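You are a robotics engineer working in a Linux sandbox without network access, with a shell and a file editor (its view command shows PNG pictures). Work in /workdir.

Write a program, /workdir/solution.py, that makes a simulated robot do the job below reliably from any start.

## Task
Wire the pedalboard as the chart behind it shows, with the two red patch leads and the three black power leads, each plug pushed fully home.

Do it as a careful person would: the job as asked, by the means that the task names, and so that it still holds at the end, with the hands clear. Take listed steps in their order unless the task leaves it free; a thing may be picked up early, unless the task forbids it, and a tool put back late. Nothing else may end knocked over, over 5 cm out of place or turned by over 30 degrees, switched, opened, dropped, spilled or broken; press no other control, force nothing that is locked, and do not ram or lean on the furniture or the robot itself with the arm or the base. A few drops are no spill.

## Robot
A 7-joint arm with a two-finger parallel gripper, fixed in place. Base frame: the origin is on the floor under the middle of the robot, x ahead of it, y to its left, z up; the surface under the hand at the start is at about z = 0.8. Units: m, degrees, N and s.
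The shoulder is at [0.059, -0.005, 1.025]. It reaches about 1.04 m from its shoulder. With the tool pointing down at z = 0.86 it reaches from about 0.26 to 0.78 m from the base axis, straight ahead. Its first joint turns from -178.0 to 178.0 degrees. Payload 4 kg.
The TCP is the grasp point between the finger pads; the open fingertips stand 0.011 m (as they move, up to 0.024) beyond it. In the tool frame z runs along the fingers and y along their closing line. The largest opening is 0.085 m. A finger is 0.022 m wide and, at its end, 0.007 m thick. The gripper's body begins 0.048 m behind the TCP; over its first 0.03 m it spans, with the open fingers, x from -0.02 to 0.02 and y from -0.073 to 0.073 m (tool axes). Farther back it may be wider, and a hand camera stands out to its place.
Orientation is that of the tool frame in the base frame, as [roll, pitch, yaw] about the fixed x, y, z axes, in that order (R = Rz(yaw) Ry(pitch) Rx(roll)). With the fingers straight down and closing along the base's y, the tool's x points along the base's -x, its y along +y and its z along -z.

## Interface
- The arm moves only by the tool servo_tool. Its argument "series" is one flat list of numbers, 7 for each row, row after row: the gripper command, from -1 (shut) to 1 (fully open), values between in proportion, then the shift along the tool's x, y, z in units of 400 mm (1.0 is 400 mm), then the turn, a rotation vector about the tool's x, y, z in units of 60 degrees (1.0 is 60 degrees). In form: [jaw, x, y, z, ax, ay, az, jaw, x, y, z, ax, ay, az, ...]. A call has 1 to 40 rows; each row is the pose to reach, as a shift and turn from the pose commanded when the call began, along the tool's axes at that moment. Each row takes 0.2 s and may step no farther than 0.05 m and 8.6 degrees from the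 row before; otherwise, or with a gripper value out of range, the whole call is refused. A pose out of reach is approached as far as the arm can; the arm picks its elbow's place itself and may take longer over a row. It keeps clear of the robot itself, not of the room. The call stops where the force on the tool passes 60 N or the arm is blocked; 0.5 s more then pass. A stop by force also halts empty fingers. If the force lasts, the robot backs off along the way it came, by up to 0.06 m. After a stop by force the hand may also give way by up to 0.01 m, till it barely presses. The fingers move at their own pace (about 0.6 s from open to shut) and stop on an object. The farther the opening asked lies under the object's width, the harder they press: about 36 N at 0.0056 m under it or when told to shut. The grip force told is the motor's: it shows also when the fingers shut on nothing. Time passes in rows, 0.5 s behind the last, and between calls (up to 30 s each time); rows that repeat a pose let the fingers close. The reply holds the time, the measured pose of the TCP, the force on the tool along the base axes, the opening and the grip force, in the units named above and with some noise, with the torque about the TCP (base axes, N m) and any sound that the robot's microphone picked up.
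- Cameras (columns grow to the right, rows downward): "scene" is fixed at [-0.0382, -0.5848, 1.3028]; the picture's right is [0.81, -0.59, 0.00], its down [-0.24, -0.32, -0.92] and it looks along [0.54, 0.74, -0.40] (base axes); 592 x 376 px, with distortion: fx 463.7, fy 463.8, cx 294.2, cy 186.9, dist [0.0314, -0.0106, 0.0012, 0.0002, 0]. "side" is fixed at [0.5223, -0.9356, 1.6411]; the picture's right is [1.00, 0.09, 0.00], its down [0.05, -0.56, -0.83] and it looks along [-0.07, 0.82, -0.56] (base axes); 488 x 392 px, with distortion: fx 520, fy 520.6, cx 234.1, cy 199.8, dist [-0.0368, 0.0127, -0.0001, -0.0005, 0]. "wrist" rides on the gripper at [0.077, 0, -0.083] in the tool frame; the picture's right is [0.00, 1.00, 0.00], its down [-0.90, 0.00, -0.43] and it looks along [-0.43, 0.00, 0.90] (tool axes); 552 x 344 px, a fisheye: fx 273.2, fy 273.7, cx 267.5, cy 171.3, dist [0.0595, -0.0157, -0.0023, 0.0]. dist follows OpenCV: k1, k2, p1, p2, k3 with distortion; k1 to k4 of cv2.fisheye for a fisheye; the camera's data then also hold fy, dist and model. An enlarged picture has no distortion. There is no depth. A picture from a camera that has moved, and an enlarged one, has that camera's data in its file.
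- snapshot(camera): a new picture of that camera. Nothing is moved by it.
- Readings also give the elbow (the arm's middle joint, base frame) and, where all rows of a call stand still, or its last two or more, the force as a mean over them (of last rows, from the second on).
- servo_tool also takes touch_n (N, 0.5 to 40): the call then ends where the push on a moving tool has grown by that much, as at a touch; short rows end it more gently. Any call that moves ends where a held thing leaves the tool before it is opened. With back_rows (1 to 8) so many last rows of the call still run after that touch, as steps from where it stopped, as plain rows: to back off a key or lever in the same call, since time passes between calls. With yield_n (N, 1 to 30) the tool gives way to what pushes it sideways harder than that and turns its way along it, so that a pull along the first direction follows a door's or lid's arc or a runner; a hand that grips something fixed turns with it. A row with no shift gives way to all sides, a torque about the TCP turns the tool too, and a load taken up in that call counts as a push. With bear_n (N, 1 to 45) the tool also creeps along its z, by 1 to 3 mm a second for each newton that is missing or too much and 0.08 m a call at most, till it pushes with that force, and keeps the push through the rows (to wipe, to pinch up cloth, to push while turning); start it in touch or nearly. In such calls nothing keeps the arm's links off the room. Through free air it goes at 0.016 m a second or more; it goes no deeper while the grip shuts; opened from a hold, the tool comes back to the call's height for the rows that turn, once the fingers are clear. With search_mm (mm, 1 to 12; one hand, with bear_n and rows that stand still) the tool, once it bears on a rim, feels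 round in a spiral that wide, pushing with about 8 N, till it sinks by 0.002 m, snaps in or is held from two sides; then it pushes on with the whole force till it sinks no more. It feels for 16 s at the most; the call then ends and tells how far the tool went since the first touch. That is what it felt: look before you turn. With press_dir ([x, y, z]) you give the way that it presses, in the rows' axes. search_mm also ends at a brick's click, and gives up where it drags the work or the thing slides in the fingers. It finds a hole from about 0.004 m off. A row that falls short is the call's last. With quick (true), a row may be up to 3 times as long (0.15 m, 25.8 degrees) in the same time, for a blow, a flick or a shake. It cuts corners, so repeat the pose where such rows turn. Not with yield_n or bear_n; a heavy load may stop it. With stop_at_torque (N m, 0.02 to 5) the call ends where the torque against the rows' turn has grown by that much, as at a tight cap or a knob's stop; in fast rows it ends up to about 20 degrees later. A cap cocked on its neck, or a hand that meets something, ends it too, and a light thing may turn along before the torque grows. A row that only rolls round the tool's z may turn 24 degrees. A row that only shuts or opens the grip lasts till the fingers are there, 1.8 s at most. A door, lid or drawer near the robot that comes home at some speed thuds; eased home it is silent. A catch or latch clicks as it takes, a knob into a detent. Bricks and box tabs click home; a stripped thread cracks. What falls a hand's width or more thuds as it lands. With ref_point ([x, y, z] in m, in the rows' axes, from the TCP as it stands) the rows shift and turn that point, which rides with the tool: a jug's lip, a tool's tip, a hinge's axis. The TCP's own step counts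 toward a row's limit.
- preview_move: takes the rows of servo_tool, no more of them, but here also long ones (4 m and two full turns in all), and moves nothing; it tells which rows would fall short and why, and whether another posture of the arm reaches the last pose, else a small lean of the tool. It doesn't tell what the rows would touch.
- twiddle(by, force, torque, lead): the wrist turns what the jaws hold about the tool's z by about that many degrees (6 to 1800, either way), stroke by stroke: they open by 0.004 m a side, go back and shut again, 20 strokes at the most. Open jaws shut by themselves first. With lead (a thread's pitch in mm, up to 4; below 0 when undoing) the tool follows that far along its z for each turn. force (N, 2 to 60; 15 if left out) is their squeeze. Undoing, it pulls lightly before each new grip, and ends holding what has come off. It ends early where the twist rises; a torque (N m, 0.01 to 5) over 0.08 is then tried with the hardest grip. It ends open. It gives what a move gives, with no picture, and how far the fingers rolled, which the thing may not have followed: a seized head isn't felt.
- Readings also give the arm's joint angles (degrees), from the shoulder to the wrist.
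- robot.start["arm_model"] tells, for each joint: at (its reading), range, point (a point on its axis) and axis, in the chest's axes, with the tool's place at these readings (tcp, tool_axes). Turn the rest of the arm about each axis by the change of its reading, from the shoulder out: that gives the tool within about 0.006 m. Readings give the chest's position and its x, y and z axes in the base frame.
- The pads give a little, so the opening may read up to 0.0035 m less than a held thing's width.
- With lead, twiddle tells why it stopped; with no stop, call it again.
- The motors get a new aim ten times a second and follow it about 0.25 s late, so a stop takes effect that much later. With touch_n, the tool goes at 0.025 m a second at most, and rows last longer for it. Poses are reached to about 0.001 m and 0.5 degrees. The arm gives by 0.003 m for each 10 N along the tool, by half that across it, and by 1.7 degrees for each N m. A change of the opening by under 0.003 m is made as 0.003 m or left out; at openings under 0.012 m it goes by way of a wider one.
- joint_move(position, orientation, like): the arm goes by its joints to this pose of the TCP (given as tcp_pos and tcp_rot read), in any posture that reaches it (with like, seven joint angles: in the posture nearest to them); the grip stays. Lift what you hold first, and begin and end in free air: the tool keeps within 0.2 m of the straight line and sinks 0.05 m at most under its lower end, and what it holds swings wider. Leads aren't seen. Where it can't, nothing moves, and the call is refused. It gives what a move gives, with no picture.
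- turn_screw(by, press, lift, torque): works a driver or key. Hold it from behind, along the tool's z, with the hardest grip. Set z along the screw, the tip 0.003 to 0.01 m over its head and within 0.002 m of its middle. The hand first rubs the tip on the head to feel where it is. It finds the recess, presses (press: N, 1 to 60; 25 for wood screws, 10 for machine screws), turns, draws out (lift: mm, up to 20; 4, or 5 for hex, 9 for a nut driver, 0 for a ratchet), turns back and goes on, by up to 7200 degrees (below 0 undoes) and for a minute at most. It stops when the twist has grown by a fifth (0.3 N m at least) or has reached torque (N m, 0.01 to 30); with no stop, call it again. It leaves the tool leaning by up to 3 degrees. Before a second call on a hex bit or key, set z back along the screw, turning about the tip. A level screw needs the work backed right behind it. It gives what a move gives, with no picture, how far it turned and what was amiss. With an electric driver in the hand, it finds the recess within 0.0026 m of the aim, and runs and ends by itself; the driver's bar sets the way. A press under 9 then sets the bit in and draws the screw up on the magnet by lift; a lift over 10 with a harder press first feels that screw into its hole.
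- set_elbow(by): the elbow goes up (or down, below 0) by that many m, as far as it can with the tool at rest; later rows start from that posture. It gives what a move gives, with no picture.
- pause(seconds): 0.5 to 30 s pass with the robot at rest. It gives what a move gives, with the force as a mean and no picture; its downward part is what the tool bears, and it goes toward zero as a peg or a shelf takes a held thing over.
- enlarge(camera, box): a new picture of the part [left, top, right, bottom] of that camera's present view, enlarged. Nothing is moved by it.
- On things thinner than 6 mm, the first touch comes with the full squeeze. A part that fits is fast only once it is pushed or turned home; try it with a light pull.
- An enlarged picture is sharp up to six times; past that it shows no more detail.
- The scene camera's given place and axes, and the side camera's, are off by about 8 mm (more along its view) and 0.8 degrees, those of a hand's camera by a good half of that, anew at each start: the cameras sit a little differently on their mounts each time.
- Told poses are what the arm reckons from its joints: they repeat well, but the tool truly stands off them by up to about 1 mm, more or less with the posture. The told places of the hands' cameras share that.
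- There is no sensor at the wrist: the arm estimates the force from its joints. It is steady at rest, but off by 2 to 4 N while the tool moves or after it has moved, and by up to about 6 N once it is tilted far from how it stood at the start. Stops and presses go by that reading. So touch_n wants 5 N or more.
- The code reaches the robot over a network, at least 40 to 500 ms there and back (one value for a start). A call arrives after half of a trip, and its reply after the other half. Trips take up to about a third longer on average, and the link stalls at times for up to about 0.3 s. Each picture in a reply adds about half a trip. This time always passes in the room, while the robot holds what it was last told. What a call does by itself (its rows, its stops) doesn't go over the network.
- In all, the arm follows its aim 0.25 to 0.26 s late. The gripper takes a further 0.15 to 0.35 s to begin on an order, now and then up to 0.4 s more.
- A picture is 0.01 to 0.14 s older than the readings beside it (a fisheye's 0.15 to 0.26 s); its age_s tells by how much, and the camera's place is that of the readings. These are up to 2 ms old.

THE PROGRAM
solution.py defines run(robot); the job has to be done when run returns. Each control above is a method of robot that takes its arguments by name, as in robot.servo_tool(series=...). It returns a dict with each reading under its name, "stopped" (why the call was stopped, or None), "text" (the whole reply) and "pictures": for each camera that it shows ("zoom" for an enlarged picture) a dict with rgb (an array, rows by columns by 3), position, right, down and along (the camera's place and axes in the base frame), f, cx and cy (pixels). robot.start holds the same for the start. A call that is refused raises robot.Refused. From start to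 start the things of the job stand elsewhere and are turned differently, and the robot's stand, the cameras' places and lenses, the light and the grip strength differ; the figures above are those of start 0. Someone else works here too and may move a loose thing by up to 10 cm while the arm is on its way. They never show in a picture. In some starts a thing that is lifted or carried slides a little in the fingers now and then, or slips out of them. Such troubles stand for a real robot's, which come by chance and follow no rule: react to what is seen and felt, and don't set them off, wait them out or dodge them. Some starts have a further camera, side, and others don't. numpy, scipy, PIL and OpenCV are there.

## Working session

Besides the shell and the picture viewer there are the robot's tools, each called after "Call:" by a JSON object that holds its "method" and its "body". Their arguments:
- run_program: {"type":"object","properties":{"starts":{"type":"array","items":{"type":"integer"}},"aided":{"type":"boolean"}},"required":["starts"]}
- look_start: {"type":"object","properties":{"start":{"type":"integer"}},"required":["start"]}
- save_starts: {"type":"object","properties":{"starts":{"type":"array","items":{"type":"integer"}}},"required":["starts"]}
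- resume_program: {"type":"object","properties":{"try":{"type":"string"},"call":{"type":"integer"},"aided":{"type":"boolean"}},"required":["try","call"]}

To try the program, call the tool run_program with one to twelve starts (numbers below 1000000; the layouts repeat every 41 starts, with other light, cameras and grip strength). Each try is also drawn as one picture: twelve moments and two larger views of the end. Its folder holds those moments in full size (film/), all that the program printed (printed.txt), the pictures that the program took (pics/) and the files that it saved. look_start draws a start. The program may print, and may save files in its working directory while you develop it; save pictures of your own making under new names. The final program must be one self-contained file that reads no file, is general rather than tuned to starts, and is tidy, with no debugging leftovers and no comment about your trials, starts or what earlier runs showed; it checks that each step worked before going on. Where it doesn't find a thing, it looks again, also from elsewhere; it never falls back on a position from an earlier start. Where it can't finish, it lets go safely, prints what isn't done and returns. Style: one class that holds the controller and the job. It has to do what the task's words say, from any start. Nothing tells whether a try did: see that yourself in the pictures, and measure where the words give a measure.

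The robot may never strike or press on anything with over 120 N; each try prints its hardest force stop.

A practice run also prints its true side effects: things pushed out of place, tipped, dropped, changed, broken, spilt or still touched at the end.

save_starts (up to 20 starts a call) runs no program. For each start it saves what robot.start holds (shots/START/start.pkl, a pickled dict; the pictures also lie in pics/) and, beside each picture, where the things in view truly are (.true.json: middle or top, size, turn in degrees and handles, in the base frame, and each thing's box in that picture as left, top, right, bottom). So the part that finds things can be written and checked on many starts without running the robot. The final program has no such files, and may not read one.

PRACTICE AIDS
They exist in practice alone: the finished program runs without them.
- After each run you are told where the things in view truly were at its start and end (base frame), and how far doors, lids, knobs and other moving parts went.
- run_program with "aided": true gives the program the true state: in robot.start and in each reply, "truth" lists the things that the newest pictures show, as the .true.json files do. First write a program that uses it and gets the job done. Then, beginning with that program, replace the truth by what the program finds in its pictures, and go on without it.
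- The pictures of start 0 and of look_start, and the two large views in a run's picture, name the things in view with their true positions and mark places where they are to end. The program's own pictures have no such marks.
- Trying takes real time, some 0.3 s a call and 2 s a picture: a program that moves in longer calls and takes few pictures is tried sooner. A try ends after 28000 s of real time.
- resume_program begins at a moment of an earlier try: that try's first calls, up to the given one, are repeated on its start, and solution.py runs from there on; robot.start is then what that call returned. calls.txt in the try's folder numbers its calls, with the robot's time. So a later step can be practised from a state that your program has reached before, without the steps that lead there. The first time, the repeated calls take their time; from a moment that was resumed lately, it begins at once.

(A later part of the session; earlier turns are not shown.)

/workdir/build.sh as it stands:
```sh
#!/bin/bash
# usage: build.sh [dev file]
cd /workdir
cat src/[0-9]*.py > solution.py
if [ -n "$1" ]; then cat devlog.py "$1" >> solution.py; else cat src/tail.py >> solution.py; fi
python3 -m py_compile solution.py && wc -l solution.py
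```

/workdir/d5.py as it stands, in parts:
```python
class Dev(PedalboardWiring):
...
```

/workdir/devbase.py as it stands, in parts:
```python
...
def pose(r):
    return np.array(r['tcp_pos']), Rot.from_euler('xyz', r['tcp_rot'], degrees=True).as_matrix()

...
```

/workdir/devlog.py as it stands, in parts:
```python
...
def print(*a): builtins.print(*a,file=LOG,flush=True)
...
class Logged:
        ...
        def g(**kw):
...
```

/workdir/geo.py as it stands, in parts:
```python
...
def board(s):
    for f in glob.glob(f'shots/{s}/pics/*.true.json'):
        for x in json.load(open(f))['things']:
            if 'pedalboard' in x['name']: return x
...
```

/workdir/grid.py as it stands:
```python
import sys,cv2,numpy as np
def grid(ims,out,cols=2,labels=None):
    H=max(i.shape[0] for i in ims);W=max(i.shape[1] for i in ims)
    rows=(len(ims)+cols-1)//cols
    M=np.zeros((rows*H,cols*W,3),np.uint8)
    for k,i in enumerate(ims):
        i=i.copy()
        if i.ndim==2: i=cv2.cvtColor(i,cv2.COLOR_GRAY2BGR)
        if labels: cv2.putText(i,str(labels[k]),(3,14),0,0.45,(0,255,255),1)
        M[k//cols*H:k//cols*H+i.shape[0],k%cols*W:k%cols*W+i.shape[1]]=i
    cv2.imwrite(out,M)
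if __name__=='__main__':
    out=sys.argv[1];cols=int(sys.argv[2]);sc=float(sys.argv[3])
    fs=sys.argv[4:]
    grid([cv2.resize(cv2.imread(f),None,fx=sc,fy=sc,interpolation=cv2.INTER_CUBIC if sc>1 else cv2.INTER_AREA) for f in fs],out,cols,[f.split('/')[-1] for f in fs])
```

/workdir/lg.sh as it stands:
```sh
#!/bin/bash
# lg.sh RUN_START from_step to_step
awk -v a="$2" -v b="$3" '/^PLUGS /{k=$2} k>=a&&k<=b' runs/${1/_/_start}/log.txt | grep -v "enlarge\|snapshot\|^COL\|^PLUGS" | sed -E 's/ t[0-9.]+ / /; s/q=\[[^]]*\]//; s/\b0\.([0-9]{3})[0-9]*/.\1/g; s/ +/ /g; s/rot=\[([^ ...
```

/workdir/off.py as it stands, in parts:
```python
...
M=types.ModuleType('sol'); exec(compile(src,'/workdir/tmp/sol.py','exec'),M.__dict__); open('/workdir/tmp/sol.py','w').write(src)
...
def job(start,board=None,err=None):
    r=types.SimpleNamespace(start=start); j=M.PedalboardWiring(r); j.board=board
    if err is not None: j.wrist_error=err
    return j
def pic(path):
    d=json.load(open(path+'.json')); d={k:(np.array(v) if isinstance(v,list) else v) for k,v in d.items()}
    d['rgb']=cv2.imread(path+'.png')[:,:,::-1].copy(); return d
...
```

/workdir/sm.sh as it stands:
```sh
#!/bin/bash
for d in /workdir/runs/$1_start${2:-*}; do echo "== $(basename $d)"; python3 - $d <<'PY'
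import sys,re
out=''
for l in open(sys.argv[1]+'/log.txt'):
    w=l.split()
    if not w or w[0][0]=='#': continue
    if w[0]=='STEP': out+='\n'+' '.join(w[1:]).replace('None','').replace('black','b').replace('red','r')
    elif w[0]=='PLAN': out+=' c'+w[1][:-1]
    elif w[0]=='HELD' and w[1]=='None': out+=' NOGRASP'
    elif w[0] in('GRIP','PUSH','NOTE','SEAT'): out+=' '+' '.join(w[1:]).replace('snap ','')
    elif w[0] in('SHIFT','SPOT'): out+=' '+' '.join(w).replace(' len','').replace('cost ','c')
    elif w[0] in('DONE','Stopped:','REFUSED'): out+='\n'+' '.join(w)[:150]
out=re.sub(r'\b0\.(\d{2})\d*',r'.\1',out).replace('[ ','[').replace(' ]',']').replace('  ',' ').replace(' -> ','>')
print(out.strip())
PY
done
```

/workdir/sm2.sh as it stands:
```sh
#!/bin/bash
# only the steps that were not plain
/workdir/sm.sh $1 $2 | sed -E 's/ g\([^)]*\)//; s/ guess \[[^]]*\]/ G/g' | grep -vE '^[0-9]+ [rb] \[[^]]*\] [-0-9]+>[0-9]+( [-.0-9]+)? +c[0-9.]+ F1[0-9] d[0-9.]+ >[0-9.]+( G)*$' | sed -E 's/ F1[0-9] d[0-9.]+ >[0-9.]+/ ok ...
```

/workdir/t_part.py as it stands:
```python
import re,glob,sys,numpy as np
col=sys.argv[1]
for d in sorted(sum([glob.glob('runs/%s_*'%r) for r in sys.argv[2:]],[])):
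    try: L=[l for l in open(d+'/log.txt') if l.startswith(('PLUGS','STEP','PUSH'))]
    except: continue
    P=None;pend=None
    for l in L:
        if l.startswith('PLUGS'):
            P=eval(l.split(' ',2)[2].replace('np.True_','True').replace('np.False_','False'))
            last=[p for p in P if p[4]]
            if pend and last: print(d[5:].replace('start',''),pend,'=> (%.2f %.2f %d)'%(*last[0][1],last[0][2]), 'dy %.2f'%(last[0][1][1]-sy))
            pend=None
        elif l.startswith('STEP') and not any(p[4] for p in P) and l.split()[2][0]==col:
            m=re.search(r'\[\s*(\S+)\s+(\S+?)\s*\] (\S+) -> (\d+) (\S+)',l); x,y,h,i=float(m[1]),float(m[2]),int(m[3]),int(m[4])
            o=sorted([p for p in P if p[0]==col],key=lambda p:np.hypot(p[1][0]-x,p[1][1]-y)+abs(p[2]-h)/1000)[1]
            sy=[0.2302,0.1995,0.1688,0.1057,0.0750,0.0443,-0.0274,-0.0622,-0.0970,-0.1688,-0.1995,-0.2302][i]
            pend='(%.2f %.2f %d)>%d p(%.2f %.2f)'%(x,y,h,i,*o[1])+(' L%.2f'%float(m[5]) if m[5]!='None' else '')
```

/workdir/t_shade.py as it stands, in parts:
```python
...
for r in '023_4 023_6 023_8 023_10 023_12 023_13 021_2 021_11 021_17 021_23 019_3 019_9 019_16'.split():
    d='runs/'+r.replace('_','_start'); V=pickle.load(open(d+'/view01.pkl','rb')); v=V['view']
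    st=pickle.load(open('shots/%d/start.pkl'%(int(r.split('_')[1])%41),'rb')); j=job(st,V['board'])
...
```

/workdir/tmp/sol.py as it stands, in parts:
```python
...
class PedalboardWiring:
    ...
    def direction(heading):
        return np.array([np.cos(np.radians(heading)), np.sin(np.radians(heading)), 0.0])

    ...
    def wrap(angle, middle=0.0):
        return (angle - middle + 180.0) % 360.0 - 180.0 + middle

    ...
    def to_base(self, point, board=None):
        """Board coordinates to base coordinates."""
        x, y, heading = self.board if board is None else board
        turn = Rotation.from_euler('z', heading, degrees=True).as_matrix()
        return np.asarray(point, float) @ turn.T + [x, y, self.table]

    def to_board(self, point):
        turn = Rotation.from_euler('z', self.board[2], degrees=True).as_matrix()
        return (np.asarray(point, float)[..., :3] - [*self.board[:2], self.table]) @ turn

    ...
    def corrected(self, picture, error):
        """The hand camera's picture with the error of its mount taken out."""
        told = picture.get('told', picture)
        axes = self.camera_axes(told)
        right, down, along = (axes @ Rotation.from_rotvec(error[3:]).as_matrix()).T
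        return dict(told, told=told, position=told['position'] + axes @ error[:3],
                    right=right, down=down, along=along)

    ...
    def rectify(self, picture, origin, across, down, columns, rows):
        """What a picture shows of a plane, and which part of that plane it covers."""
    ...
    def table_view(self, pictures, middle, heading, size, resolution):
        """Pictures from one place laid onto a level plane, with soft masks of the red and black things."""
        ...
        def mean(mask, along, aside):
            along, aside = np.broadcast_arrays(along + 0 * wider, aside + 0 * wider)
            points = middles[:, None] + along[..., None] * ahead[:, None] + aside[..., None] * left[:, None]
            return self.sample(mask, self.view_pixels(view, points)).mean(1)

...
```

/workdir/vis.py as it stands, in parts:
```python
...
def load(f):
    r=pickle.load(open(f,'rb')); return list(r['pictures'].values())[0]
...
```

```bash
cd /workdir && python3 t_part.py b 032 033 034 035 | cut -c1-110; ./sm2.sh 035
```

```text
032_41 (-0.14 0.09 80)>7 p(-0.18 0.08) => (-0.18 0.13 89) dy 0.20
032_41 (-0.18 0.22 -79)>1 p(-0.22 0.21) => (-0.21 0.10 -93) dy -0.10
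032_41 (-0.14 -0.16 87)>8 p(-0.09 -0.16) => (-0.05 -0.17 -30) dy -0.07
032_45 (-0.17 0.16 -72)>6 p(-0.12 0.18) => (-0.12 0.18 -58) dy 0.20
032_45 (-0.13 -0.15 87)>10 p(-0.18 -0.15) => (-0.17 -0.08 77) dy 0.12
032_45 (-0.19 0.20 58)>4 p(-0.16 0.07) => (-0.16 0.09 9) dy 0.01
032_53 (-0.19 0.12 -92)>6 p(-0.14 0.12) => (-0.12 0.10 48) dy 0.13
032_53 (-0.14 -0.02 96)>7 p(-0.19 -0.02) => (-0.18 0.05 80) dy 0.12
032_53 (-0.10 -0.20 95)>8 p(-0.06 -0.20) => (-0.06 -0.18 -19) dy -0.08
032_55 (-0.13 -0.18 83)>10 p(-0.18 -0.17) => (-0.16 -0.09 73) dy 0.11
032_55 (-0.10 0.22 -94)>6 p(-0.05 0.22) => (-0.08 0.22 35) dy 0.24
032_56 (-0.16 0.14 96)>6 p(-0.20 0.14) => (-0.21 0.17 94) dy 0.19
032_56 (-0.14 -0.16 79)>10 p(-0.18 -0.15) => (-0.17 -0.09 77) dy 0.11
032_56 (-0.18 0.21 -77)>7 p(-0.14 0.23) => (-0.07 0.20 106) dy 0.26
032_59 (-0.18 0.17 -113)>6 p(-0.14 0.16) => (-0.13 0.14 39) dy 0.16
032_59 (-0.13 0.07 80)>7 p(-0.19 0.05) => (-0.20 0.11 135) dy 0.17
032_59 (-0.18 -0.23 113)>8 p(-0.13 -0.21) => (-0.11 -0.21 -49) dy -0.11
032_61 (-0.10 -0.01 87)>1 p(-0.05 -0.01) => (-0.07 0.02 -16) dy -0.18
032_61 (-0.17 0.04 87)>10 p(-0.23 0.06) => (-0.21 0.02 100) dy 0.22
032_61 (-0.07 0.35 -123)>7 p(-0.03 0.32) => (-0.11 0.22 64) dy 0.28
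032_69 (-0.07 0.15 81)>6 p(-0.11 0.16) => (-0.12 0.18 66) dy 0.20
033_55 (-0.12 0.22 14)>7 p(-0.51 0.21) => (-0.16 0.19 69) dy 0.26
034_28 (-0.12 0.16 76)>1 p(-0.07 0.16) => (-0.02 0.19 26) dy -0.01
035_110 (-0.06 0.04 86)>7 p(-0.15 0.05) => (-0.16 0.08 66) dy 0.14
035_110 (-0.17 -0.13 88)>10 p(-0.21 -0.13) => (-0.21 -0.07 91) dy 0.13
035_110 (-0.21 0.20 -97)>6 p(-0.17 0.16) => (-0.17 0.16 -101) dy 0.19
035_63 (-0.19 -0.23 84)>8 p(-0.15 -0.24) => (-0.13 -0.23 -59) dy -0.13
035_63 (-0.10 0.05 85)>7 p(-0.19 0.06) => (-0.37 0.01 179) dy 0.07
035_63 (-0.20 0.22 -113)>6 p(-0.15 0.20) => (-0.17 0.18 1) dy 0.21
035_75 (-0.17 -0.20 96)>8 p(-0.12 -0.20) => (-0.10 -0.20 -42) dy -0.10
035_75 (-0.17 -0.02 69)>4 p(-0.14 -0.05) => (-0.13 -0.04 -27) dy -0.12
035_75 (-0.11 0.19 -92)>1 p(-0.22 0.21) => (-0.38 0.17 -179) dy -0.02
035_79 (-0.13 0.09 88)>7 p(-0.18 0.09) => (-0.36 0.01 -178) dy 0.07
035_79 (-0.17 -0.21 62)>8 p(-0.13 -0.23) => (-0.11 -0.22 -52) dy -0.12
035_79 (-0.17 0.20 -96)>6 p(-0.14 0.20) => (-0.16 0.19 72) dy 0.22
035_94 (-0.14 -0.02 96)>7 p(-0.19 -0.02) => (-0.18 0.05 79) dy 0.12
035_94 (-0.16 0.21 -112)>1 p(-0.21 0.20) => (-0.22 0.11 -87) dy -0.09
035_94 (-0.11 -0.20 88)>8 p(-0.06 -0.20) => (-0.06 -0.18 -19) dy -0.08
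035_96 (-0.13 0.04 71)>7 p(-0.20 0.07) => (-0.20 0.09 86) dy 0.15
035_96 (-0.13 -0.18 83)>10 p(-0.18 -0.17) => (-0.17 -0.09 68) dy 0.11
035_96 (-0.10 0.22 -94)>6 p(-0.06 0.22) => (-0.08 0.22 37) dy 0.24
== 035_start110
1 WAY [-.11 .16] SHIFT .17 back .02
3 r [-.15 .25] 60>2 c1.7 SPOT [-.09 .28] 50 SHIFT .05 back .02 nopinch
4 r [-.15 .25] 74>2 c1.0 DRAWn ok
12 b [-.17 .16] -101>1 c1.6 nose SPOT [-.10 .22] 63 SHIFT .03 back .05 nopinch
13 b [-.17 .01] -141>1 nomeasure SPOT [-.09 .22] 61 SHIFT .06 back .11 held
14 b [-.07 .20] -32>1 c0.0 DRAW ok
DONE 10 444
== 035_start63
1 WAY [-.16 .12] SHIFT .17 back .02
3 r [-.15 -.14] -76>9 c0.7 SPOT [-.11 -.19] -63 SHIFT .06 back .02
7 r [-.08 .04] -73>3 .28 c0.8 nose SPOT [-.15 .05] -73 SHIFT .03 back .06
9 r [-.13 .01] -68>3 c0.0 nose SPOT [-.15 .03] -64 SHIFT .01 back .04
11 b [-.10 .04] 85>7 c0.4 DRAW ok G
12 b [-.36 .01] 179>4 HAUL SHIFT .12 back .17 held
15 b [-.17 .18] 1>1 nomeasure
16 b [-.16 .18] 5>1 c2.0 nose SPOT [-.09 .22] 61 SHIFT .02 back .02
DONE 10 495
== 035_start75
1 WAY [-.15 .16] SHIFT .17 back .02
3 r [-.13 .26] 60>2 c1.0 SPOT [-.18 .30] 82 SHIFT .06 back .02
4 r [-.17 0.3] 85>2 c1.0 ok located [1.1 2.2 -0.6]
8 b [-.09 -.20] -42>10 c0.0 DRAW ok
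10 b [-.12 -.04] -27>7 nomeasure
11 b [-.12 -.04] -28>7 c0.6 DRAW ok
12 b [-.11 .19] -92>1 c0.0 DRAW search ok G
13 b [-.37 .17] -179>6 HAUL SHIFT .13 back .02 held
14 b [-.13 -.01] -105>6 c1.1 nose SPOT [-.18 .06] -79 SHIFT .04 back .10
DONE 10 476
== 035_start79
2 r [-.13 -.12] -70>9 c0.0 DRAW ok
3 b [-.13 .09] 88>7 c0.0 DRAW ok G
4 b [-.36 .00] -178>4 HAUL SHIFT .12 back .17
5 b [-.04 .07] 13>4 c10.3 SPOT [-.10 .06] 44 SHIFT .01 back .02
DONE 10 406
== 035_start94
1 WAY [-.13 .12] SHIFT .17 back .02 RISESTOP RISESTOP
11 b [-.05 -.18] -19>10 c1.9 SPOT [-.08 -.22] -39 SHIFT .04 back .02
DONE 10 407
== 035_start96
1 WAY [-.13 .13] SHIFT .14 back .02
DONE 10 373
```

```bash
cd /workdir && cat mv.py off.py ed.py hk.sh tmp/x1.py; ./lg.sh 035_79 3 3 | head -50
```

```text
import sys,cv2
from grid import grid
# mv.py x0 x1 scale cols run:k,k run:k
x0,x1,sc,cols=int(sys.argv[1]),int(sys.argv[2]),float(sys.argv[3]),int(sys.argv[4]); ims=[];L=[]
for a in sys.argv[5:]:
    r,ks=a.split(':')
    for k in ks.split(','):
        im=cv2.imread('runs/%s/v%02d.png'%(r.replace('_','_start'),int(k)))[90:,x0:x1]; ims.append(cv2.resize(im,None,fx=sc,fy=sc,interpolation=cv2.INTER_AREA)); L.append(r+':'+k)
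grid(ims,'tmp/g.png',cols,L)
import sys,pickle,json,glob,types,numpy as np,cv2
src=''.join(open(f).read() for f in sorted(glob.glob('/workdir/src/[0-9]*.py')))
M=types.ModuleType('sol'); exec(compile(src,'/workdir/tmp/sol.py','exec'),M.__dict__); open('/workdir/tmp/sol.py','w').write(src)
from grid import grid
np.set_printoptions(precision=4,suppress=True,linewidth=200)
def job(start,board=None,err=None):
    r=types.SimpleNamespace(start=start); j=M.PedalboardWiring(r); j.board=board
    if err is not None: j.wrist_error=err
    return j
def pic(path):
    d=json.load(open(path+'.json')); d={k:(np.array(v) if isinstance(v,list) else v) for k,v in d.items()}
    d['rgb']=cv2.imread(path+'.png')[:,:,::-1].copy(); return d
import re,os
def survey_of(r,k,j=None):
    d='/workdir/runs/'+r.replace('_','_start'); V=pickle.load(open(d+'/view%02d.pkl'%k,'rb'))
    if j is None:
        if os.path.exists(d+'/state.pkl'): S=pickle.load(open(d+'/state.pkl','rb')); st,err=S['start'],S['err']
        else: st=pickle.load(open('/workdir/shots/%s/start.pkl'%r.split('_')[1],'rb')); err=pickle.load(open(d+'/grips.pkl','rb'))[0]['wrist'][2]
        j=job(st,V['board'],err)
    j.board,j.filled,j.chart=V['board'],V['filled'],V['chart']; ns=[]
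    for l in open(d+'/log.txt'):
        m=re.match(r'\s+#(\d+) enlarge',l)
        if m: ns.append(int(m[1]))
        if l.startswith('PLUGS %d '%k): break
    fs=sorted(glob.glob(d+'/pics/*_zoom.png')); ms=[int(os.path.basename(f).split('_')[0]) for f in fs]
    fs=[f for m,f in sorted(zip(ms,fs))][len(ns)-3:len(ns)]
    pics=[j.corrected(pic(f[:-4]),j.wrist_error) for f in fs]
    return j,j.table_view(pics,j.to_base([-0.11,0,0.006]),j.board[2],(0.92,0.42),0.0008),V
def closeups(r,j=None):
    """yields (k, job, plug, views, text of the step) for each step that took two close pictures"""
    d='/workdir/runs/'+r.replace('_','_start'); txt=open(d+'/log.txt').read()
    S=pickle.load(open(d+'/state.pkl','rb')); j=job(S['start'],None,S['err'])
    fs=sorted(glob.glob(d+'/pics/*_zoom.png'),key=lambda f:int(os.path.basename(f).split('_')[0]))
    for m in re.finditer(r'^STEP (\d+) (\w+) \[\s*(\S+)\s+(\S+?)\s*\] (\S+) .*?(?=^PLUGS|\Z)',txt,re.S|re.M):
        if 'PLAN' not in m[0]: continue
        k=int(m[1]); V=pickle.load(open(d+'/view%02d.pkl'%k,'rb')); j.board,j.filled,j.chart=V['board'],V['filled'],V['chart']
        if j.seam is None: j.seam=j.find_seam(types.SimpleNamespace(**{a:(b.astype(np.float32) if getattr(b,'ndim',0)==2 else b) for a,b in V['view'].items()}))
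        n=len(re.findall(r'#\d+ enlarge',txt[:m.start()])); pics=[j.corrected(pic(f[:-4]),j.wrist_error) for f in fs[n:n+2]]
        P=types.SimpleNamespace(colour=m[2],middle=j.to_base([float(m[3]),float(m[4]),0.006]),heading=j.board[2]+float(m[5]))
        it=iter(pics); j.move=lambda *a,**k:True; j.zoom=lambda p:next(it); res=j.measure_plug(P)
        if res: yield k,j,res[0],res[1],m[0]
def sub(f,a,b,n=1):
    f='/workdir/'+f; s=open(f).read(); assert a in s,('missing',a); assert n==0 or s.count(a)==n,(s.count(a),a); open(f,'w').write(s.replace(a,b))
def method(f,name,new):
    """replace the method `name` (with decorators) by new text"""
    import re
    f='/workdir/'+f; s=open(f).read()
    m=re.search(r'(    @staticmethod\n)?    def '+name+r'\(.*?(?=\n    (def |@|# ---)|\Z)',s,re.S); assert m,name
    new=new.strip('\n')+'\n' if new.strip() else ''
    rest=s[m.end():]
    if not rest: rest='\n'
    if not new: rest=rest[1:]
    open(f,'w').write(s[:m.start()]+new+rest)
#!/bin/bash
cd /workdir; grep NOTE runs/$1/log.txt | cut -c1-120; python3 -c "
import cv2,glob
from grid import grid
fs=sorted(glob.glob('runs/$1/hook_*.png')); ims=[cv2.imread(f) for f in fs]; ims=[cv2.resize(i,(300,int(300*i.shape[0]/i.shape[1])),interpolation=cv2.INTER_AREA) for i in ims]; grid(ims,'tmp/g.png',4,[f[-6:-4] for f in fs])"
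_move=Dev.move; _draw=Dev.draw_out; _carry=Dev.carry
Dev.film=False; Dev.nf=0
def shot(s):
    cam='scene'; c=s.robot.start['pictures'][cam]; p=s.pose[:3].copy(); p[2]=s.table+0.11
    d=p-np.array(c['position']); u=c['cx']+c['f']*(d@c['right'])/(d@c['along']); v=c['cy']+c['f']*(d@c['down'])/(d@c['along'])
    H,W=c['rgb'].shape[:2]; u=np.clip(u,90,W-90); v=np.clip(v,70,H-70)
    z=s.robot.enlarge(camera=cam,box=[int(u-90),int(v-70),int(u+90),int(v+70)])['pictures']['zoom']; s.nf+=1; cv2.imwrite('hook_%02d.png'%s.nf,z['rgb'][:,:,::-1])
def move(s,*a,**k):
    r=_move(s,*a,**k)
    if s.film: print('NOTE mv',r,s.to_board(s.pose).round(2),s.pose[3:].round(),s.reading['force']); shot(s)
    return r
def carry(s,held,index,landing):
    s.film=True; r=_carry(s,held,index,landing); s.film=False
    if not r or STOP: raise SystemExit
    return r
STOP=False
Dev.carry=carry; Dev.move=move
STEP 3 black [-.134 .091] 88 -> 7 None
 #102 s16 b=[-.134 .091 0.2 ] r-48.5 F=[0.4, 0.0, -1.4] op=.020 {'mean force': [0.46, 0.28, -1.53]}
 #103 s7 b=[-.093 .124 .129] r-48.5 F=[1.3, -1.3, 0.1] op=.020 {'mean force': [1.28, -0.93, -0.24]}
 #105 s6 b=[-.173 .127 .129] r-48.5 F=[-0.5, 1.3, -0.6] op=.020 {'mean force': [-0.78, 1.12, -0.49]}
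PLAN 0.00
GRASP err (array([ 52.1, -448.6, 805.5]), 0) pose [0. 0.] op .020
 #107 s6 b=[-.135 .087 0.13 ] r-48.5 F=[-0.4, 1.6, 0.6] op=.020 {'mean force': [-0.22, 1.52, 0.47]}
 #108 s21 {T10} b=[-.135 .088 .033] r-48.5 F=[0.9, -2.7, 0.4] op=.020 
 #109 s10 {T6} b=[-.135 .087 .025] r-48.5 F=[0.0, -0.9, 0.8] op=.020 
 #110 s2 b=[-.136 .087 .025] r-48.5 F=[0.2, -0.9, 0.8] op=.010 {'mean force': [0.21, -0.94, 0.7]}
HELD namespace(colour='black', tip=array([-.028 , -0. , .020]), lean=0, opening=.010, taken_at=array([ .306 , .331, .825, 131.5 , -0. ,
NOTE DRAW
 #111 s2 {T7.0} b=[-.135 .087 .028] r-48.5 F=[0.6, -0.2, -0.6] op=.010 
 #112 s2 {T7.0} b=[-.135 .087 .028] r-48.5 F=[0.6, -0.1, -0.6] op=.010 
 #113 s8 {T7.0} b=[-.136 .087 .090] r-48.5 F=[2.3, 0.7, -1.1] op=.010 
 #114 s5 {T7.0} b=[-.136 .087 .130] r-48.6 F=[-0.1, 1.6, 0.3] op=.010 
 #115 s14 {T7.0} b=[-.133 .187 .199] r-48.4 F=[2.1, -0.1, -0.5] op=.010 
 #116 s7 {T7.0} b=[-.133 .187 .200] r-48.4 F=[-0.3, 0.8, 0.8] op=.010 
 #117 s8 {T7.0} b=[-.132 .186 .269] r-48.4 F=[0.2, 1.9, -1.6] op=.010 
 #118 s13 {T7.0} b=[-.132 .187 .269] r-136.8 F=[0.4, 2.0, 1.2] op=.010 
 #119 s31 {T7.0} b=[-.083 -.062 0.13 ] r-136.7 F=[-0.5, 2.6, -0.6] op=.010 
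 #120 s14 {T10} b=[-.083 -.062 .068] r-136.7 F=[0.8, -0.5, 0.5] op=.010 
 #121 s5 b=[-.083 -.062 .068] r-136.7 F=[0.7, -0.5, 0.5] op=.010 {'mean force': [0.71, -0.45, 0.49]}
 #123 s9 {T10} b=[-.047 -.062 .069 ] r-136.7 F=[-1.6, 1.2, 0.3] op=.010 
 #124 s5 b=[-.047 -.062 .069] r-136.7 F=[-1.6, 1.2, 0.4] op=.010 {'mean force': [-1.63, 1.16, 0.33]}
HOLE [-0.1 0.2 -0. ]
 #126 s5 b=[-.033 -.061 .069] r-136.7 F=[-0.6, 0.6, 0.4] op=.010 {'mean force': [-0.78, 0.49, 0.34]}
 #127 s8 {T5} b=[-.026 -.061 .069] r-136.7 F=[-0.9, 0.3, -0.2] op=.010 stopped in row 5: the force on the tool changed by as much as wa
 #128 s7 {'bear_n': 10, 'press_dir': [-.999, .000, -.006], 'ref_point': [-.026, -.000, .019]} b=[-.022 -.061 .069] r-136.6 F=[-8.1, -5.
 #129 s7 {'bear_n': 13, 'press_dir': [-.999, -.001, -.017], 'ref_point': [-.026, -.000, .019]} b=[-.018 -.061 .069] r-136.4 F=[-7.1, -7
 #130 s7 {'bear_n': 16, 'press_dir': [-.999, -.004, -.019], 'ref_point': [-.026, -.000, .019]} b=[-.016 -.061 .069] r-136.7 F=[-13.0, -
PUSH F16 d9.9
 #131 s4 {'bear_n': 18, 'press_dir': [-.999, .000, -.026], 'ref_point': [-.026, -.000, .019]} b=[-.016 -.061 .069 ] r-136.4 F=[-14.1, -
PUSH >10.0
 #132 s5 {'bear_n': 2, 'press_dir': [-.999, -.004, -.031], 'ref_point': [-.026, -.000, .019]} b=[-.016 -.061 .068] r-136.5 F=[-0.4, 0.6
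 #133 s2 b=[-.016 -.061 .068] r-136.5 F=[-0.6, 0.5, 0.5] op=.019 {'mean force': [-0.57, 0.37, 0.09]}
 #134 s15 {T7.0} b=[-.016 -.061 .130] r-136.5 F=[0.7, -0.7, -0.3] op=.019 
 #135 s10 b=[-.120 .001 .309] r-136.6 F=[0.4, 1.4, 1.4] op=.084 {'mean force': [0.1, 1.25, 1.64]}
 #136 joint0 b=[-.119 .000 .309] r-136.6 F=[-1.1, 0.5, 0.8] op=.084 
NOTE guess [-0.37 0.01]
```

```bash
cd /workdir && cat > tmp/x1.py <<'E'
_move=Dev.move; _carry=Dev.carry; _lu=Dev.line_up
Dev.film=False; Dev.nf=0
def shot(s):
    cam='scene'; c=s.robot.start['pictures'][cam]; p=s.to_base([-0.16,s.to_board(s.pose)[1]*0.3+FY*0.7,0.11])
    d=p-np.array(c['position']); u=c['cx']+c['f']*(d@c['right'])/(d@c['along']); v=c['cy']+c['f']*(d@c['down'])/(d@c['along'])
    H,W=c['rgb'].shape[:2]; u=np.clip(u,120,W-120); v=np.clip(v,95,H-95)
    z=s.robot.enlarge(camera=cam,box=[int(u-120),int(v-95),int(u+120),int(v+95)])['pictures']['zoom']; s.nf+=1; cv2.imwrite('hook_%02d.png'%s.nf,z['rgb'][:,:,::-1])
def move(s,*a,**k):
    if s.film and len(a)==1 and np.linalg.norm(a[0][:3]-s.pose[:3])>0.15:
        for q in np.linspace(s.pose,a[0],4)[1:-1]: _move(s,q,**k); shot(s)
    d=np.abs(a[-1]-s.pose).max()
    r=_move(s,*a,**k)
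    if s.film and d>0.02: print('NOTE mv',s.nf+1,r,s.to_board(s.pose).round(2),s.pose[3:].round(),s.reading['force']); shot(s)
    return r
def carry(s,held,index,landing):
    s.film=True; r=_carry(s,held,index,landing)
    return r
def line_up(s,held,index):
    _lu(s,held,index); raise SystemExit
FY=0.05
Dev.carry=carry; Dev.move=move; Dev.line_up=line_up
E
python3 mkres.py 035_79 3 tmp/x1.py; python3 mv.py 100 1050 0.6 2 035_79:3,4 035_63:11,12 035_75:12,13
```

```text
1868 solution.py
call 97
```

View /workdir/tmp/g.png

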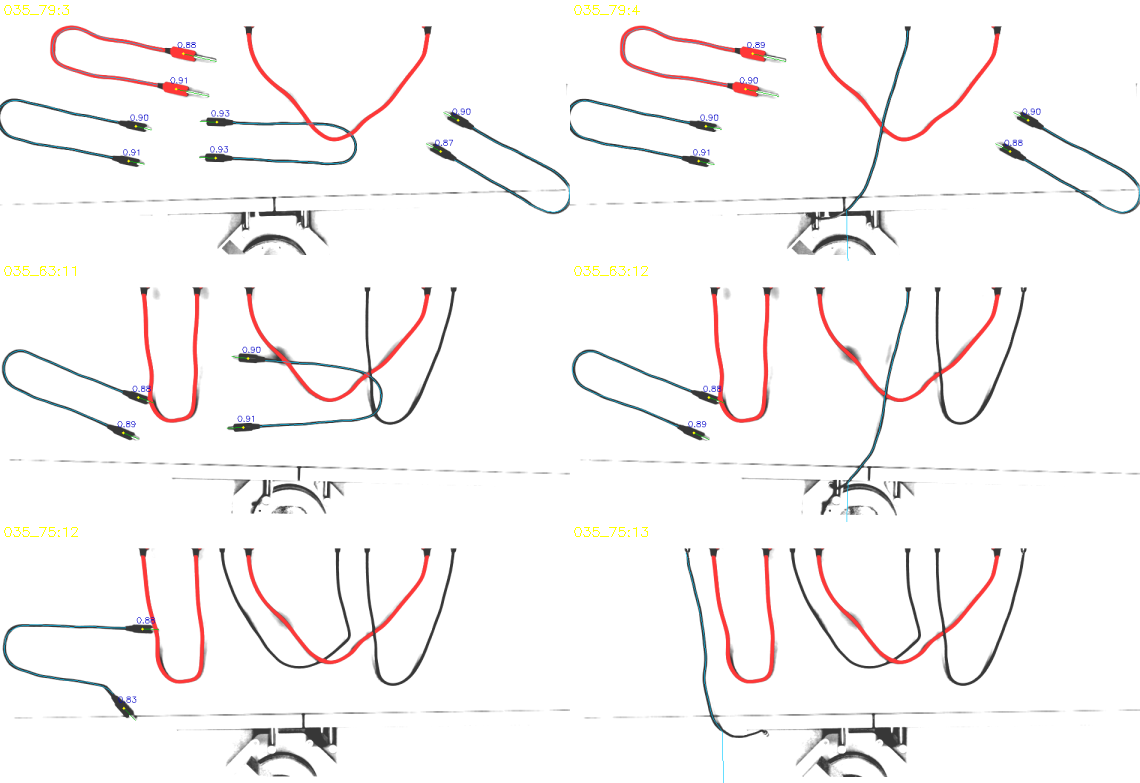

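Call:
{"method": "resume_program", "body": {"try": "035_start79", "call": 97}}

```text
start 79: the program ran to its end; ended at 275 s after 46 calls; force stops 0; side effects: power lead b is still touched; picture: runs/036_start79/film.png
truly, at the start (base frame, m): red patch lead middle [0.263, 0.509, 0.803]; patch plug middle [0.303, 0.397, 0.807], turned 131.0 degrees; patch plug middle [0.344, 0.422, 0.807], turned -159.0 degrees; red patch lead middle [0.528, 0.157, 0.803]; patch plug middle [0.433, 0.234, 0.807], turned -156.0 degrees; patch plug middle [0.473, 0.261, 0.807], turned -166.0 degrees; black power lead middle [0.147, 0.491, 0.802]; power plug middle [0.184, 0.386, 0.805], turned -159.0 degrees; power plug middle [0.225, 0.411, 0.805], turned 127.0 degrees; black power lead middle [0.357, 0.239, 0.802]; power plug middle [0.267, 0.305, 0.805], turned -147.0 degrees; power plug middle [0.303, 0.337, 0.805], turned 67.0 degrees; black power lead middle [0.532, -0.007, 0.802]; power plug middle [0.48, 0.092, 0.805], turned 15.0 degrees; power plug middle [0.527, 0.104, 0.805], turned 15.0 degrees
truly, at the end (base frame, m): red patch lead middle [0.263, 0.509, 0.803]; patch plug middle [0.303, 0.397, 0.807], turned 129.0 degrees; patch plug middle [0.344, 0.422, 0.807], turned -159.0 degrees; red patch lead middle [0.433, 0.243, 0.829]; patch plug middle [0.431, 0.391, 0.849], turned -43.0 degrees; patch plug middle [0.577, 0.236, 0.849], turned 131.0 degrees; black power lead middle [0.147, 0.491, 0.802]; power plug middle [0.184, 0.386, 0.805], turned -159.0 degrees; power plug middle [0.225, 0.411, 0.805], turned 127.0 degrees; black power lead middle [0.315, 0.227, 0.793]; power plug middle [0.213, 0.245, 0.659], turned -46.0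 degrees; power plug middle [0.478, 0.288, 0.849], turned -66.0 degrees; black power lead middle [0.532, -0.007, 0.802]; power plug middle [0.48, 0.092, 0.805], turned 15.0 degrees; power plug middle [0.527, 0.104, 0.806], turned 15.0 degrees; pedalboard middle [0.509, 0.404, 0.845], turned -47.0 degrees
```

```bash
cd /workdir && ./hk.sh 036_start79
```

```text
NOTE DRAW
NOTE mv 1 True [-0.14  0.09  0.03] [131.  -0.   0.] [0.1, -0.5, -1.0]
NOTE mv 2 True [-0.14  0.09  0.09] [131.  25.   0.] [2.0, 0.1, 0.3]
NOTE mv 3 True [-0.14  0.09  0.13] [131.  40.   0.] [-0.2, 1.2, -0.4]
NOTE mv 4 True [-0.13  0.19  0.2 ] [131.  45.  -0.] [0.3, -0.6, -0.6]
NOTE mv 5 True [-0.13  0.19  0.2 ] [131.   0.   0.] [0.1, 1.7, -0.9]
NOTE mv 6 True [-0.13  0.19  0.27] [131.   0.   0.] [0.6, 2.3, -0.5]
NOTE mv 7 True [-0.13  0.19  0.27] [43. -0.  0.] [0.2, -0.7, -1.5]
NOTE mv 10 True [-0.08 -0.06  0.13] [43. -0.  0.] [-2.0, 2.7, -0.2]
NOTE mv 11 True [-0.08 -0.06  0.07] [43. -0.  0.] [0.8, 1.1, -1.3]
NOTE mv 12 True [-0.08 -0.06  0.07] [43. -0.  0.] [0.9, 1.2, -1.3]
NOTE mv 13 True [-0.05 -0.06  0.07] [43. -1. -0.] [-1.3, -0.1, -1.0]
NOTE mv 14 True [-0.05 -0.06  0.07] [43. -1. -0.] [-1.3, -0.1, -0.9]
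```

View /workdir/tmp/g.png

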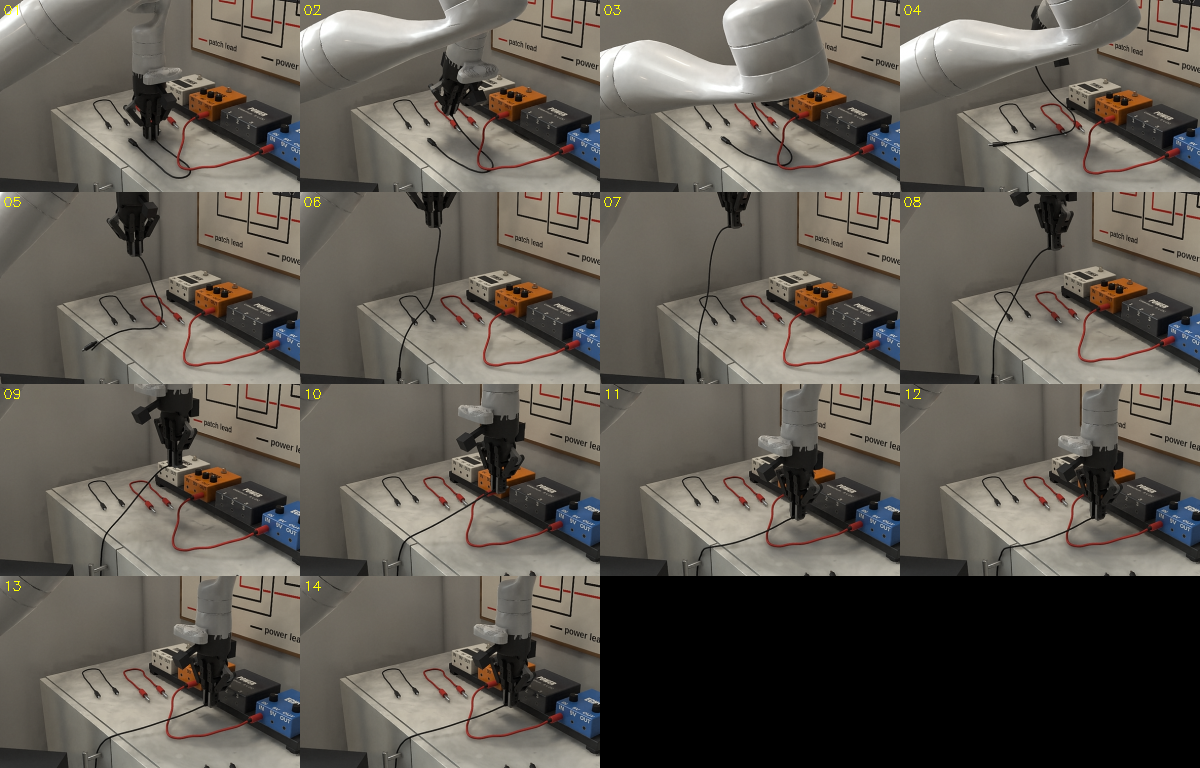

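```bash
cd /workdir && ./lg.sh 035_94 1 1 150 | head -30; ls shots | tr '\n' ' '; python3 - <<'E'
import cv2,glob
from grid import grid
ims=[];L=[]
for r in ['94','96','110','63','79','75']:
    f=sorted(glob.glob('runs/035_start%s/film/*'%r)); 
    print(r,len(f),f[0])
    ims.append(cv2.resize(cv2.imread(f[0]),(400,260),interpolation=cv2.INTER_AREA)); L.append(r)
grid(ims,'tmp/g.png',3,L)
E
```

```text
STEP 1 WAY [-.137 .121]
SHIFT len .174 back 0.02
 #30 s13 b=[-.153 .304 .129] r-135.4 F=[0.2, 1.1, 1.2] op=.017 {'mean force': [0.02, 1.34, 1.24]}
 #31 s21 {T10} b=[-.153 .304 .031] r-135.4 F=[-0.2, 1.6, 2.6] op=.016 
 #32 s9 {T6} b=[-.153 .304 .024] r-135.4 F=[-0.4, 1.5, 3.3] op=.017 
 #33 s2 b=[-.153 .304 .024] r-135.4 F=[-0.4, 1.5, 2.8] op=.002 {'mean force': [-0.38, 1.6, 2.99]}
 #34 s6 {T7.0} b=[-.153 .305 .049] r-135.3 F=[-0.8, 0.3, 1.1] op=.002 
 #35 s18 {T7.0} b=[-.165 .385 .049] r-135.3 F=[0.4, 0.0, 1.6] op=.002 
 #36 s6 {T8} b=[-.164 .385 .049] r-135.4 F=[1.3, 0.0, 1.5] op=.002 stopped in row 3: the force on the tool changed by as much as was asked; the comman
 #37 s6 {T8} b=[-.164 .384 .037] r-135.4 F=[2.3, 0.2, 1.0] op=.002 stopped in row 4: the force on the tool changed by as much as was asked; the comman
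 #38 s2 b=[-.165 .382 .036] r-135.3 F=[4.1, -3.1, -1.8] op=.015 {'mean force': [3.07, -1.79, -0.73]}
 #39 s22 {T7.0} b=[-.164 .383 .040] r-135.2 F=[1.9, -2.4, 3.5] op=.016 stopped in row 3: the force on the tool changed by as much as was asked; the co
 #40 s5 b=[-.162 .383 .038] r-134.8 F=[5.2, -9.1, 8.2] op=.016 {'mean force': [5.07, -9.2, 7.91]}
 #41 s2 b=[-.162 .381 .034] r-134.7 F=[2.0, -4.0, -0.5] op=.034 {'mean force': [1.7, -2.76, 0.91]}
 #42 s22 {T7.0} b=[-.162 .381 .035 ] r-134.9 F=[-0.3, 0.2, 2.1] op=.034 stopped in row 2: the force on the tool changed by as much as was asked; the c
 #43 s5 b=[-.162 .380 .035] r-135.4 F=[1.4, -3.4, 2.7] op=.034 {'mean force': [1.59, -3.44, 2.88]}
 #44 s2 b=[-.161 .378 .033] r-135.4 F=[1.1, -2.7, 0.2] op=.060 {'mean force': [0.37, -1.98, 0.82]}
 #45 s22 {T7.0} b=[-.161 .378 .038] r-135.4 F=[-0.1, -1.4, 2.4] op=.060 stopped in row 3: the force on the tool changed by as much as was asked; the c
 #46 s5 b=[-.161 .378 .033] r-135.4 F=[-1.2, 1.1, 1.9] op=.060 {'mean force': [-1.28, 0.97, 1.81]}
 #47 s2 b=[-.160 .373 .029] r-135.1 F=[4.2, -8.3, -0.1] op=.083 {'mean force': [2.1, -4.99, 0.74]}
NOTE RISESTOP
 #48 s23 {T7.0} b=[-.158 .372 .035 ] r-135.3 F=[1.3, -1.7, 4.1] op=.085 stopped in row 4: the force on the tool changed by as much as was asked; the c
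 #49 s5 b=[-.158 .372 .031] r-135.4 F=[1.7, -1.9, 4.6] op=.085 {'mean force': [1.63, -1.84, 4.56]}
 #50 s2 b=[-.159 .373 .029] r-135.0 F=[-0.9, 0.1, 2.1] op=.035 {'mean force': [0.14, -0.57, 2.92]}
 #51 s22 {T7.0} b=[-0.17 .362 .129] r-135.0 F=[1.4, 0.7, 1.6] op=.035 
NOTE RISESTOP
 #52 s15 b=[-.120 .000 .309] r-138.3 F=[-1.2, 1.1, 2.0] op=.085 {'mean force': [-1.07, 0.76, 2.26]}
 #53 joint0 b=[-.119 .000 .309] r-138.3 F=[-1.2, 1.0, 2.4] op=.085 
0 1 10 11 12 13 14 15 16 17 18 19 2 20 21 22 23 24 25 26 27 28 29 3 30 31 32 33 34 35 36 37 38 39 4 5 6 7 8 9 94 12 runs/035_start94/film/00_0s.png
96 12 runs/035_start96/film/00_0s.png
110 12 runs/035_start110/film/00_0s.png
63 12 runs/035_start63/film/00_0s.png
79 12 runs/035_start79/film/00_0s.png
75 12 runs/035_start75/film/00_0s.png
```

View /workdir/tmp/g.png

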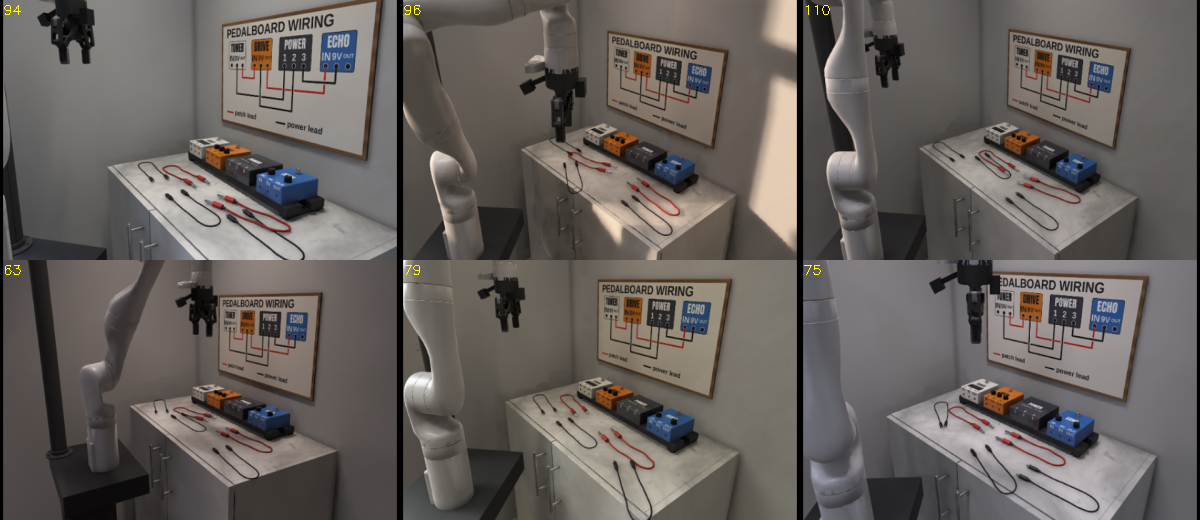

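```bash
cd /workdir && cat > t_wall.py <<'E'
from off import *
seen=set(); ims=[];L=[]
for d in sorted(glob.glob('runs/0*_start*'),reverse=True):
    if not (os.path.exists(d+'/state.pkl') and os.path.exists(d+'/view01.pkl')): continue
    r=d[5:].replace('start',''); n=int(r.split('_')[1])%41
    if n in seen: continue
    S=pickle.load(open(d+'/state.pkl','rb')); V=pickle.load(open(d+'/view01.pkl','rb')); j=job(S['start'],V['board'],S['err'])
    txt=open(d+'/log.txt').read(); k=len(re.findall(r'#\d+ enlarge',txt[:txt.index('PLUGS 1 ')]))
    fs=sorted(glob.glob(d+'/pics/*_zoom.png'),key=lambda f:int(os.path.basename(f).split('_')[0]))
    p=j.corrected(pic(fs[k-2][:-4]),j.wrist_error); seen.add(n)
    res=0.002
    im,c=j.rectify(p,j.to_base([0.1,0.56,0]),j.direction(j.board[2]-90)*res,-j.direction(j.board[2])*res,120,200)
    im=(im*c[...,None])[:,:,::-1].copy(); im=np.clip(im*(170/np.percentile(im,80)),0,255).astype(np.uint8)
    for y in (0.40,0.45,0.5): cv2.line(im,(int((0.56-y)/res),190),(int((0.56-y)/res),200),(0,0,255),1)
    ims.append(im);L.append(r[4:])
grid(ims,'tmp/g.png',9,L); print(len(ims))
E
python3 t_wall.py
```

```text
16
```

View /workdir/tmp/g.png

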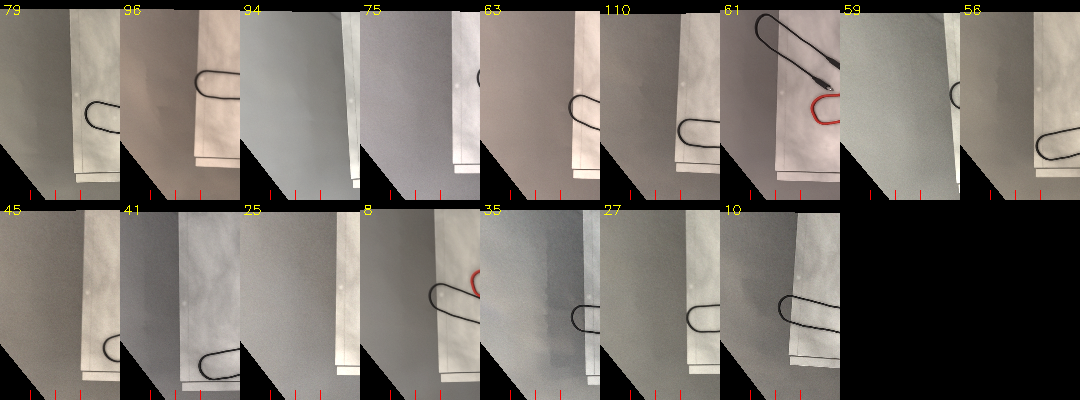

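```bash
cd /workdir && cat > t_wall2.py <<'E'
from off import *
seen=set(); ims=[];L=[]
def side(j,pictures,sign):
    res=0.001
    left=np.cross(M.UP,j.seam[1]); 
    steps=np.zeros(260)
    for p in pictures:
        im,c=j.rectify(p,j.seam[0]+0.02*j.seam[1]+sign*0.27*left,sign*left*res,j.seam[1]*0.002,266,90)
        g=np.log(im.astype(np.float32).mean(2)+5)
        d=(g[:,:-6]-g[:,6:])*(c[:,:-6]&c[:,6:])
        steps=np.maximum(steps,np.abs(np.median(d,0)))
    return 0.273+res*steps.argmax(),steps.max(),np.sort(steps[np.abs(np.arange(260)-steps.argmax())>12])[-1]
for d in sorted(glob.glob('runs/0*_start*'),reverse=True):
    if not (os.path.exists(d+'/state.pkl') and os.path.exists(d+'/view01.pkl')): continue
    r=d[5:].replace('start',''); n=int(r.split('_')[1])
    if n in seen: continue
    S=pickle.load(open(d+'/state.pkl','rb')); V=pickle.load(open(d+'/view01.pkl','rb')); j=job(S['start'],V['board'],S['err'])
    txt=open(d+'/log.txt').read(); k=len(re.findall(r'#\d+ enlarge',txt[:txt.index('PLUGS 1 ')]))
    fs=sorted(glob.glob(d+'/pics/*_zoom.png'),key=lambda f:int(os.path.basename(f).split('_')[0]))
    P=[j.corrected(pic(f[:-4]),j.wrist_error) for f in fs[k-3:k]]; seen.add(n)
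    j.table_view(P,j.to_base([-0.11,0,0.006]),j.board[2],(0.92,0.42),0.0008)
    a,b=side(j,P,1),side(j,P,-1)
    print(n,np.round(a,3),np.round(b,3),round(a[0]+b[0],3),round(j.wrap(np.degrees(np.arctan2(j.seam[1][1],j.seam[1][0]))-j.board[2]),1))
    # the corner of the room on the back wall
    W=[f for f in sorted(glob.glob(d+'/pics/*_wrist.png')) if not os.path.basename(f).startswith('000')]
    if W and d[5:8]!='036':
        p=j.corrected(pic(W[0][:-4]),j.wrist_error); left=np.cross(M.UP,j.seam[1])
        o=j.seam[0]+j.seam[1]*0.40+left*(a[0]+0.25)+[0,0,0.3]
        im,c=j.rectify(p,o,-left*0.0025,-M.UP*0.0025,120,140); im=im[:,:,::-1]*c[...,None]; im=np.clip((im-np.percentile(im,30))*4.+100,0,255).astype(np.uint8).copy()
        for y in(0,0.1,0.2): cv2.line(im,(int((0.25-y)/0.0025),0),(int((0.25-y)/0.0025),10),(0,0,255),1)
        ims.append(im);L.append(str(n))
grid(ims,'tmp/g.png',9,L)
E
python3 t_wall2.py
```

```text
79 [0.411 0.554 0.061] [0.385 0.766 0.084] 0.796 1.6
96 [0.413 0.565 0.04 ] [0.384 1.063 0.039] 0.797 -2.2
94 [0.338 0.511 0.083] [0.454 0.806 0.072] 0.792 3.1
75 [0.374 0.54  0.057] [0.42  1.023 0.087] 0.794 0.3
63 [0.377 0.545 0.058] [0.416 1.    0.072] 0.793 -1.5
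110 [0.411 0.52  0.057] [0.385 0.943 0.1  ] 0.796 -2.4
28 [0.411 0.555 0.036] [0.385 0.708 0.092] 0.796 -2.5
55 [0.413 0.457 0.065] [0.381 0.762 0.067] 0.794 -2.2
69 [0.413 0.515 0.042] [0.383 1.134 0.105] 0.796 -2.4
61 [0.449 0.483 0.046] [0.343 0.891 0.155] 0.792 -1.6
59 [0.327 0.527 0.088] [0.468 0.972 0.077] 0.795 4.3
56 [0.411 0.464 0.062] [0.386 0.818 0.088] 0.797 0.3
53 [0.339 0.531 0.093] [0.455 0.975 0.078] 0.794 3.3
45 [0.399 0.543 0.046] [0.398 0.916 0.077] 0.797 -1.4
41 [0.439 0.507 0.051] [0.354 0.888 0.145] 0.793 0.7
25 [0.369 0.525 0.06 ] [0.425 1.002 0.082] 0.794 -0.6
8 [0.402 0.51  0.048] [0.392 1.108 0.083] 0.794 1.7
35 [0.348 0.543 0.09 ] [0.448 0.856 0.114] 0.796 0.8
27 [0.386 0.495 0.036] [0.41  0.847 0.066] 0.796 0.5
10 [0.424 0.548 0.058] [0.372 1.008 0.104] 0.796 -4.0
```

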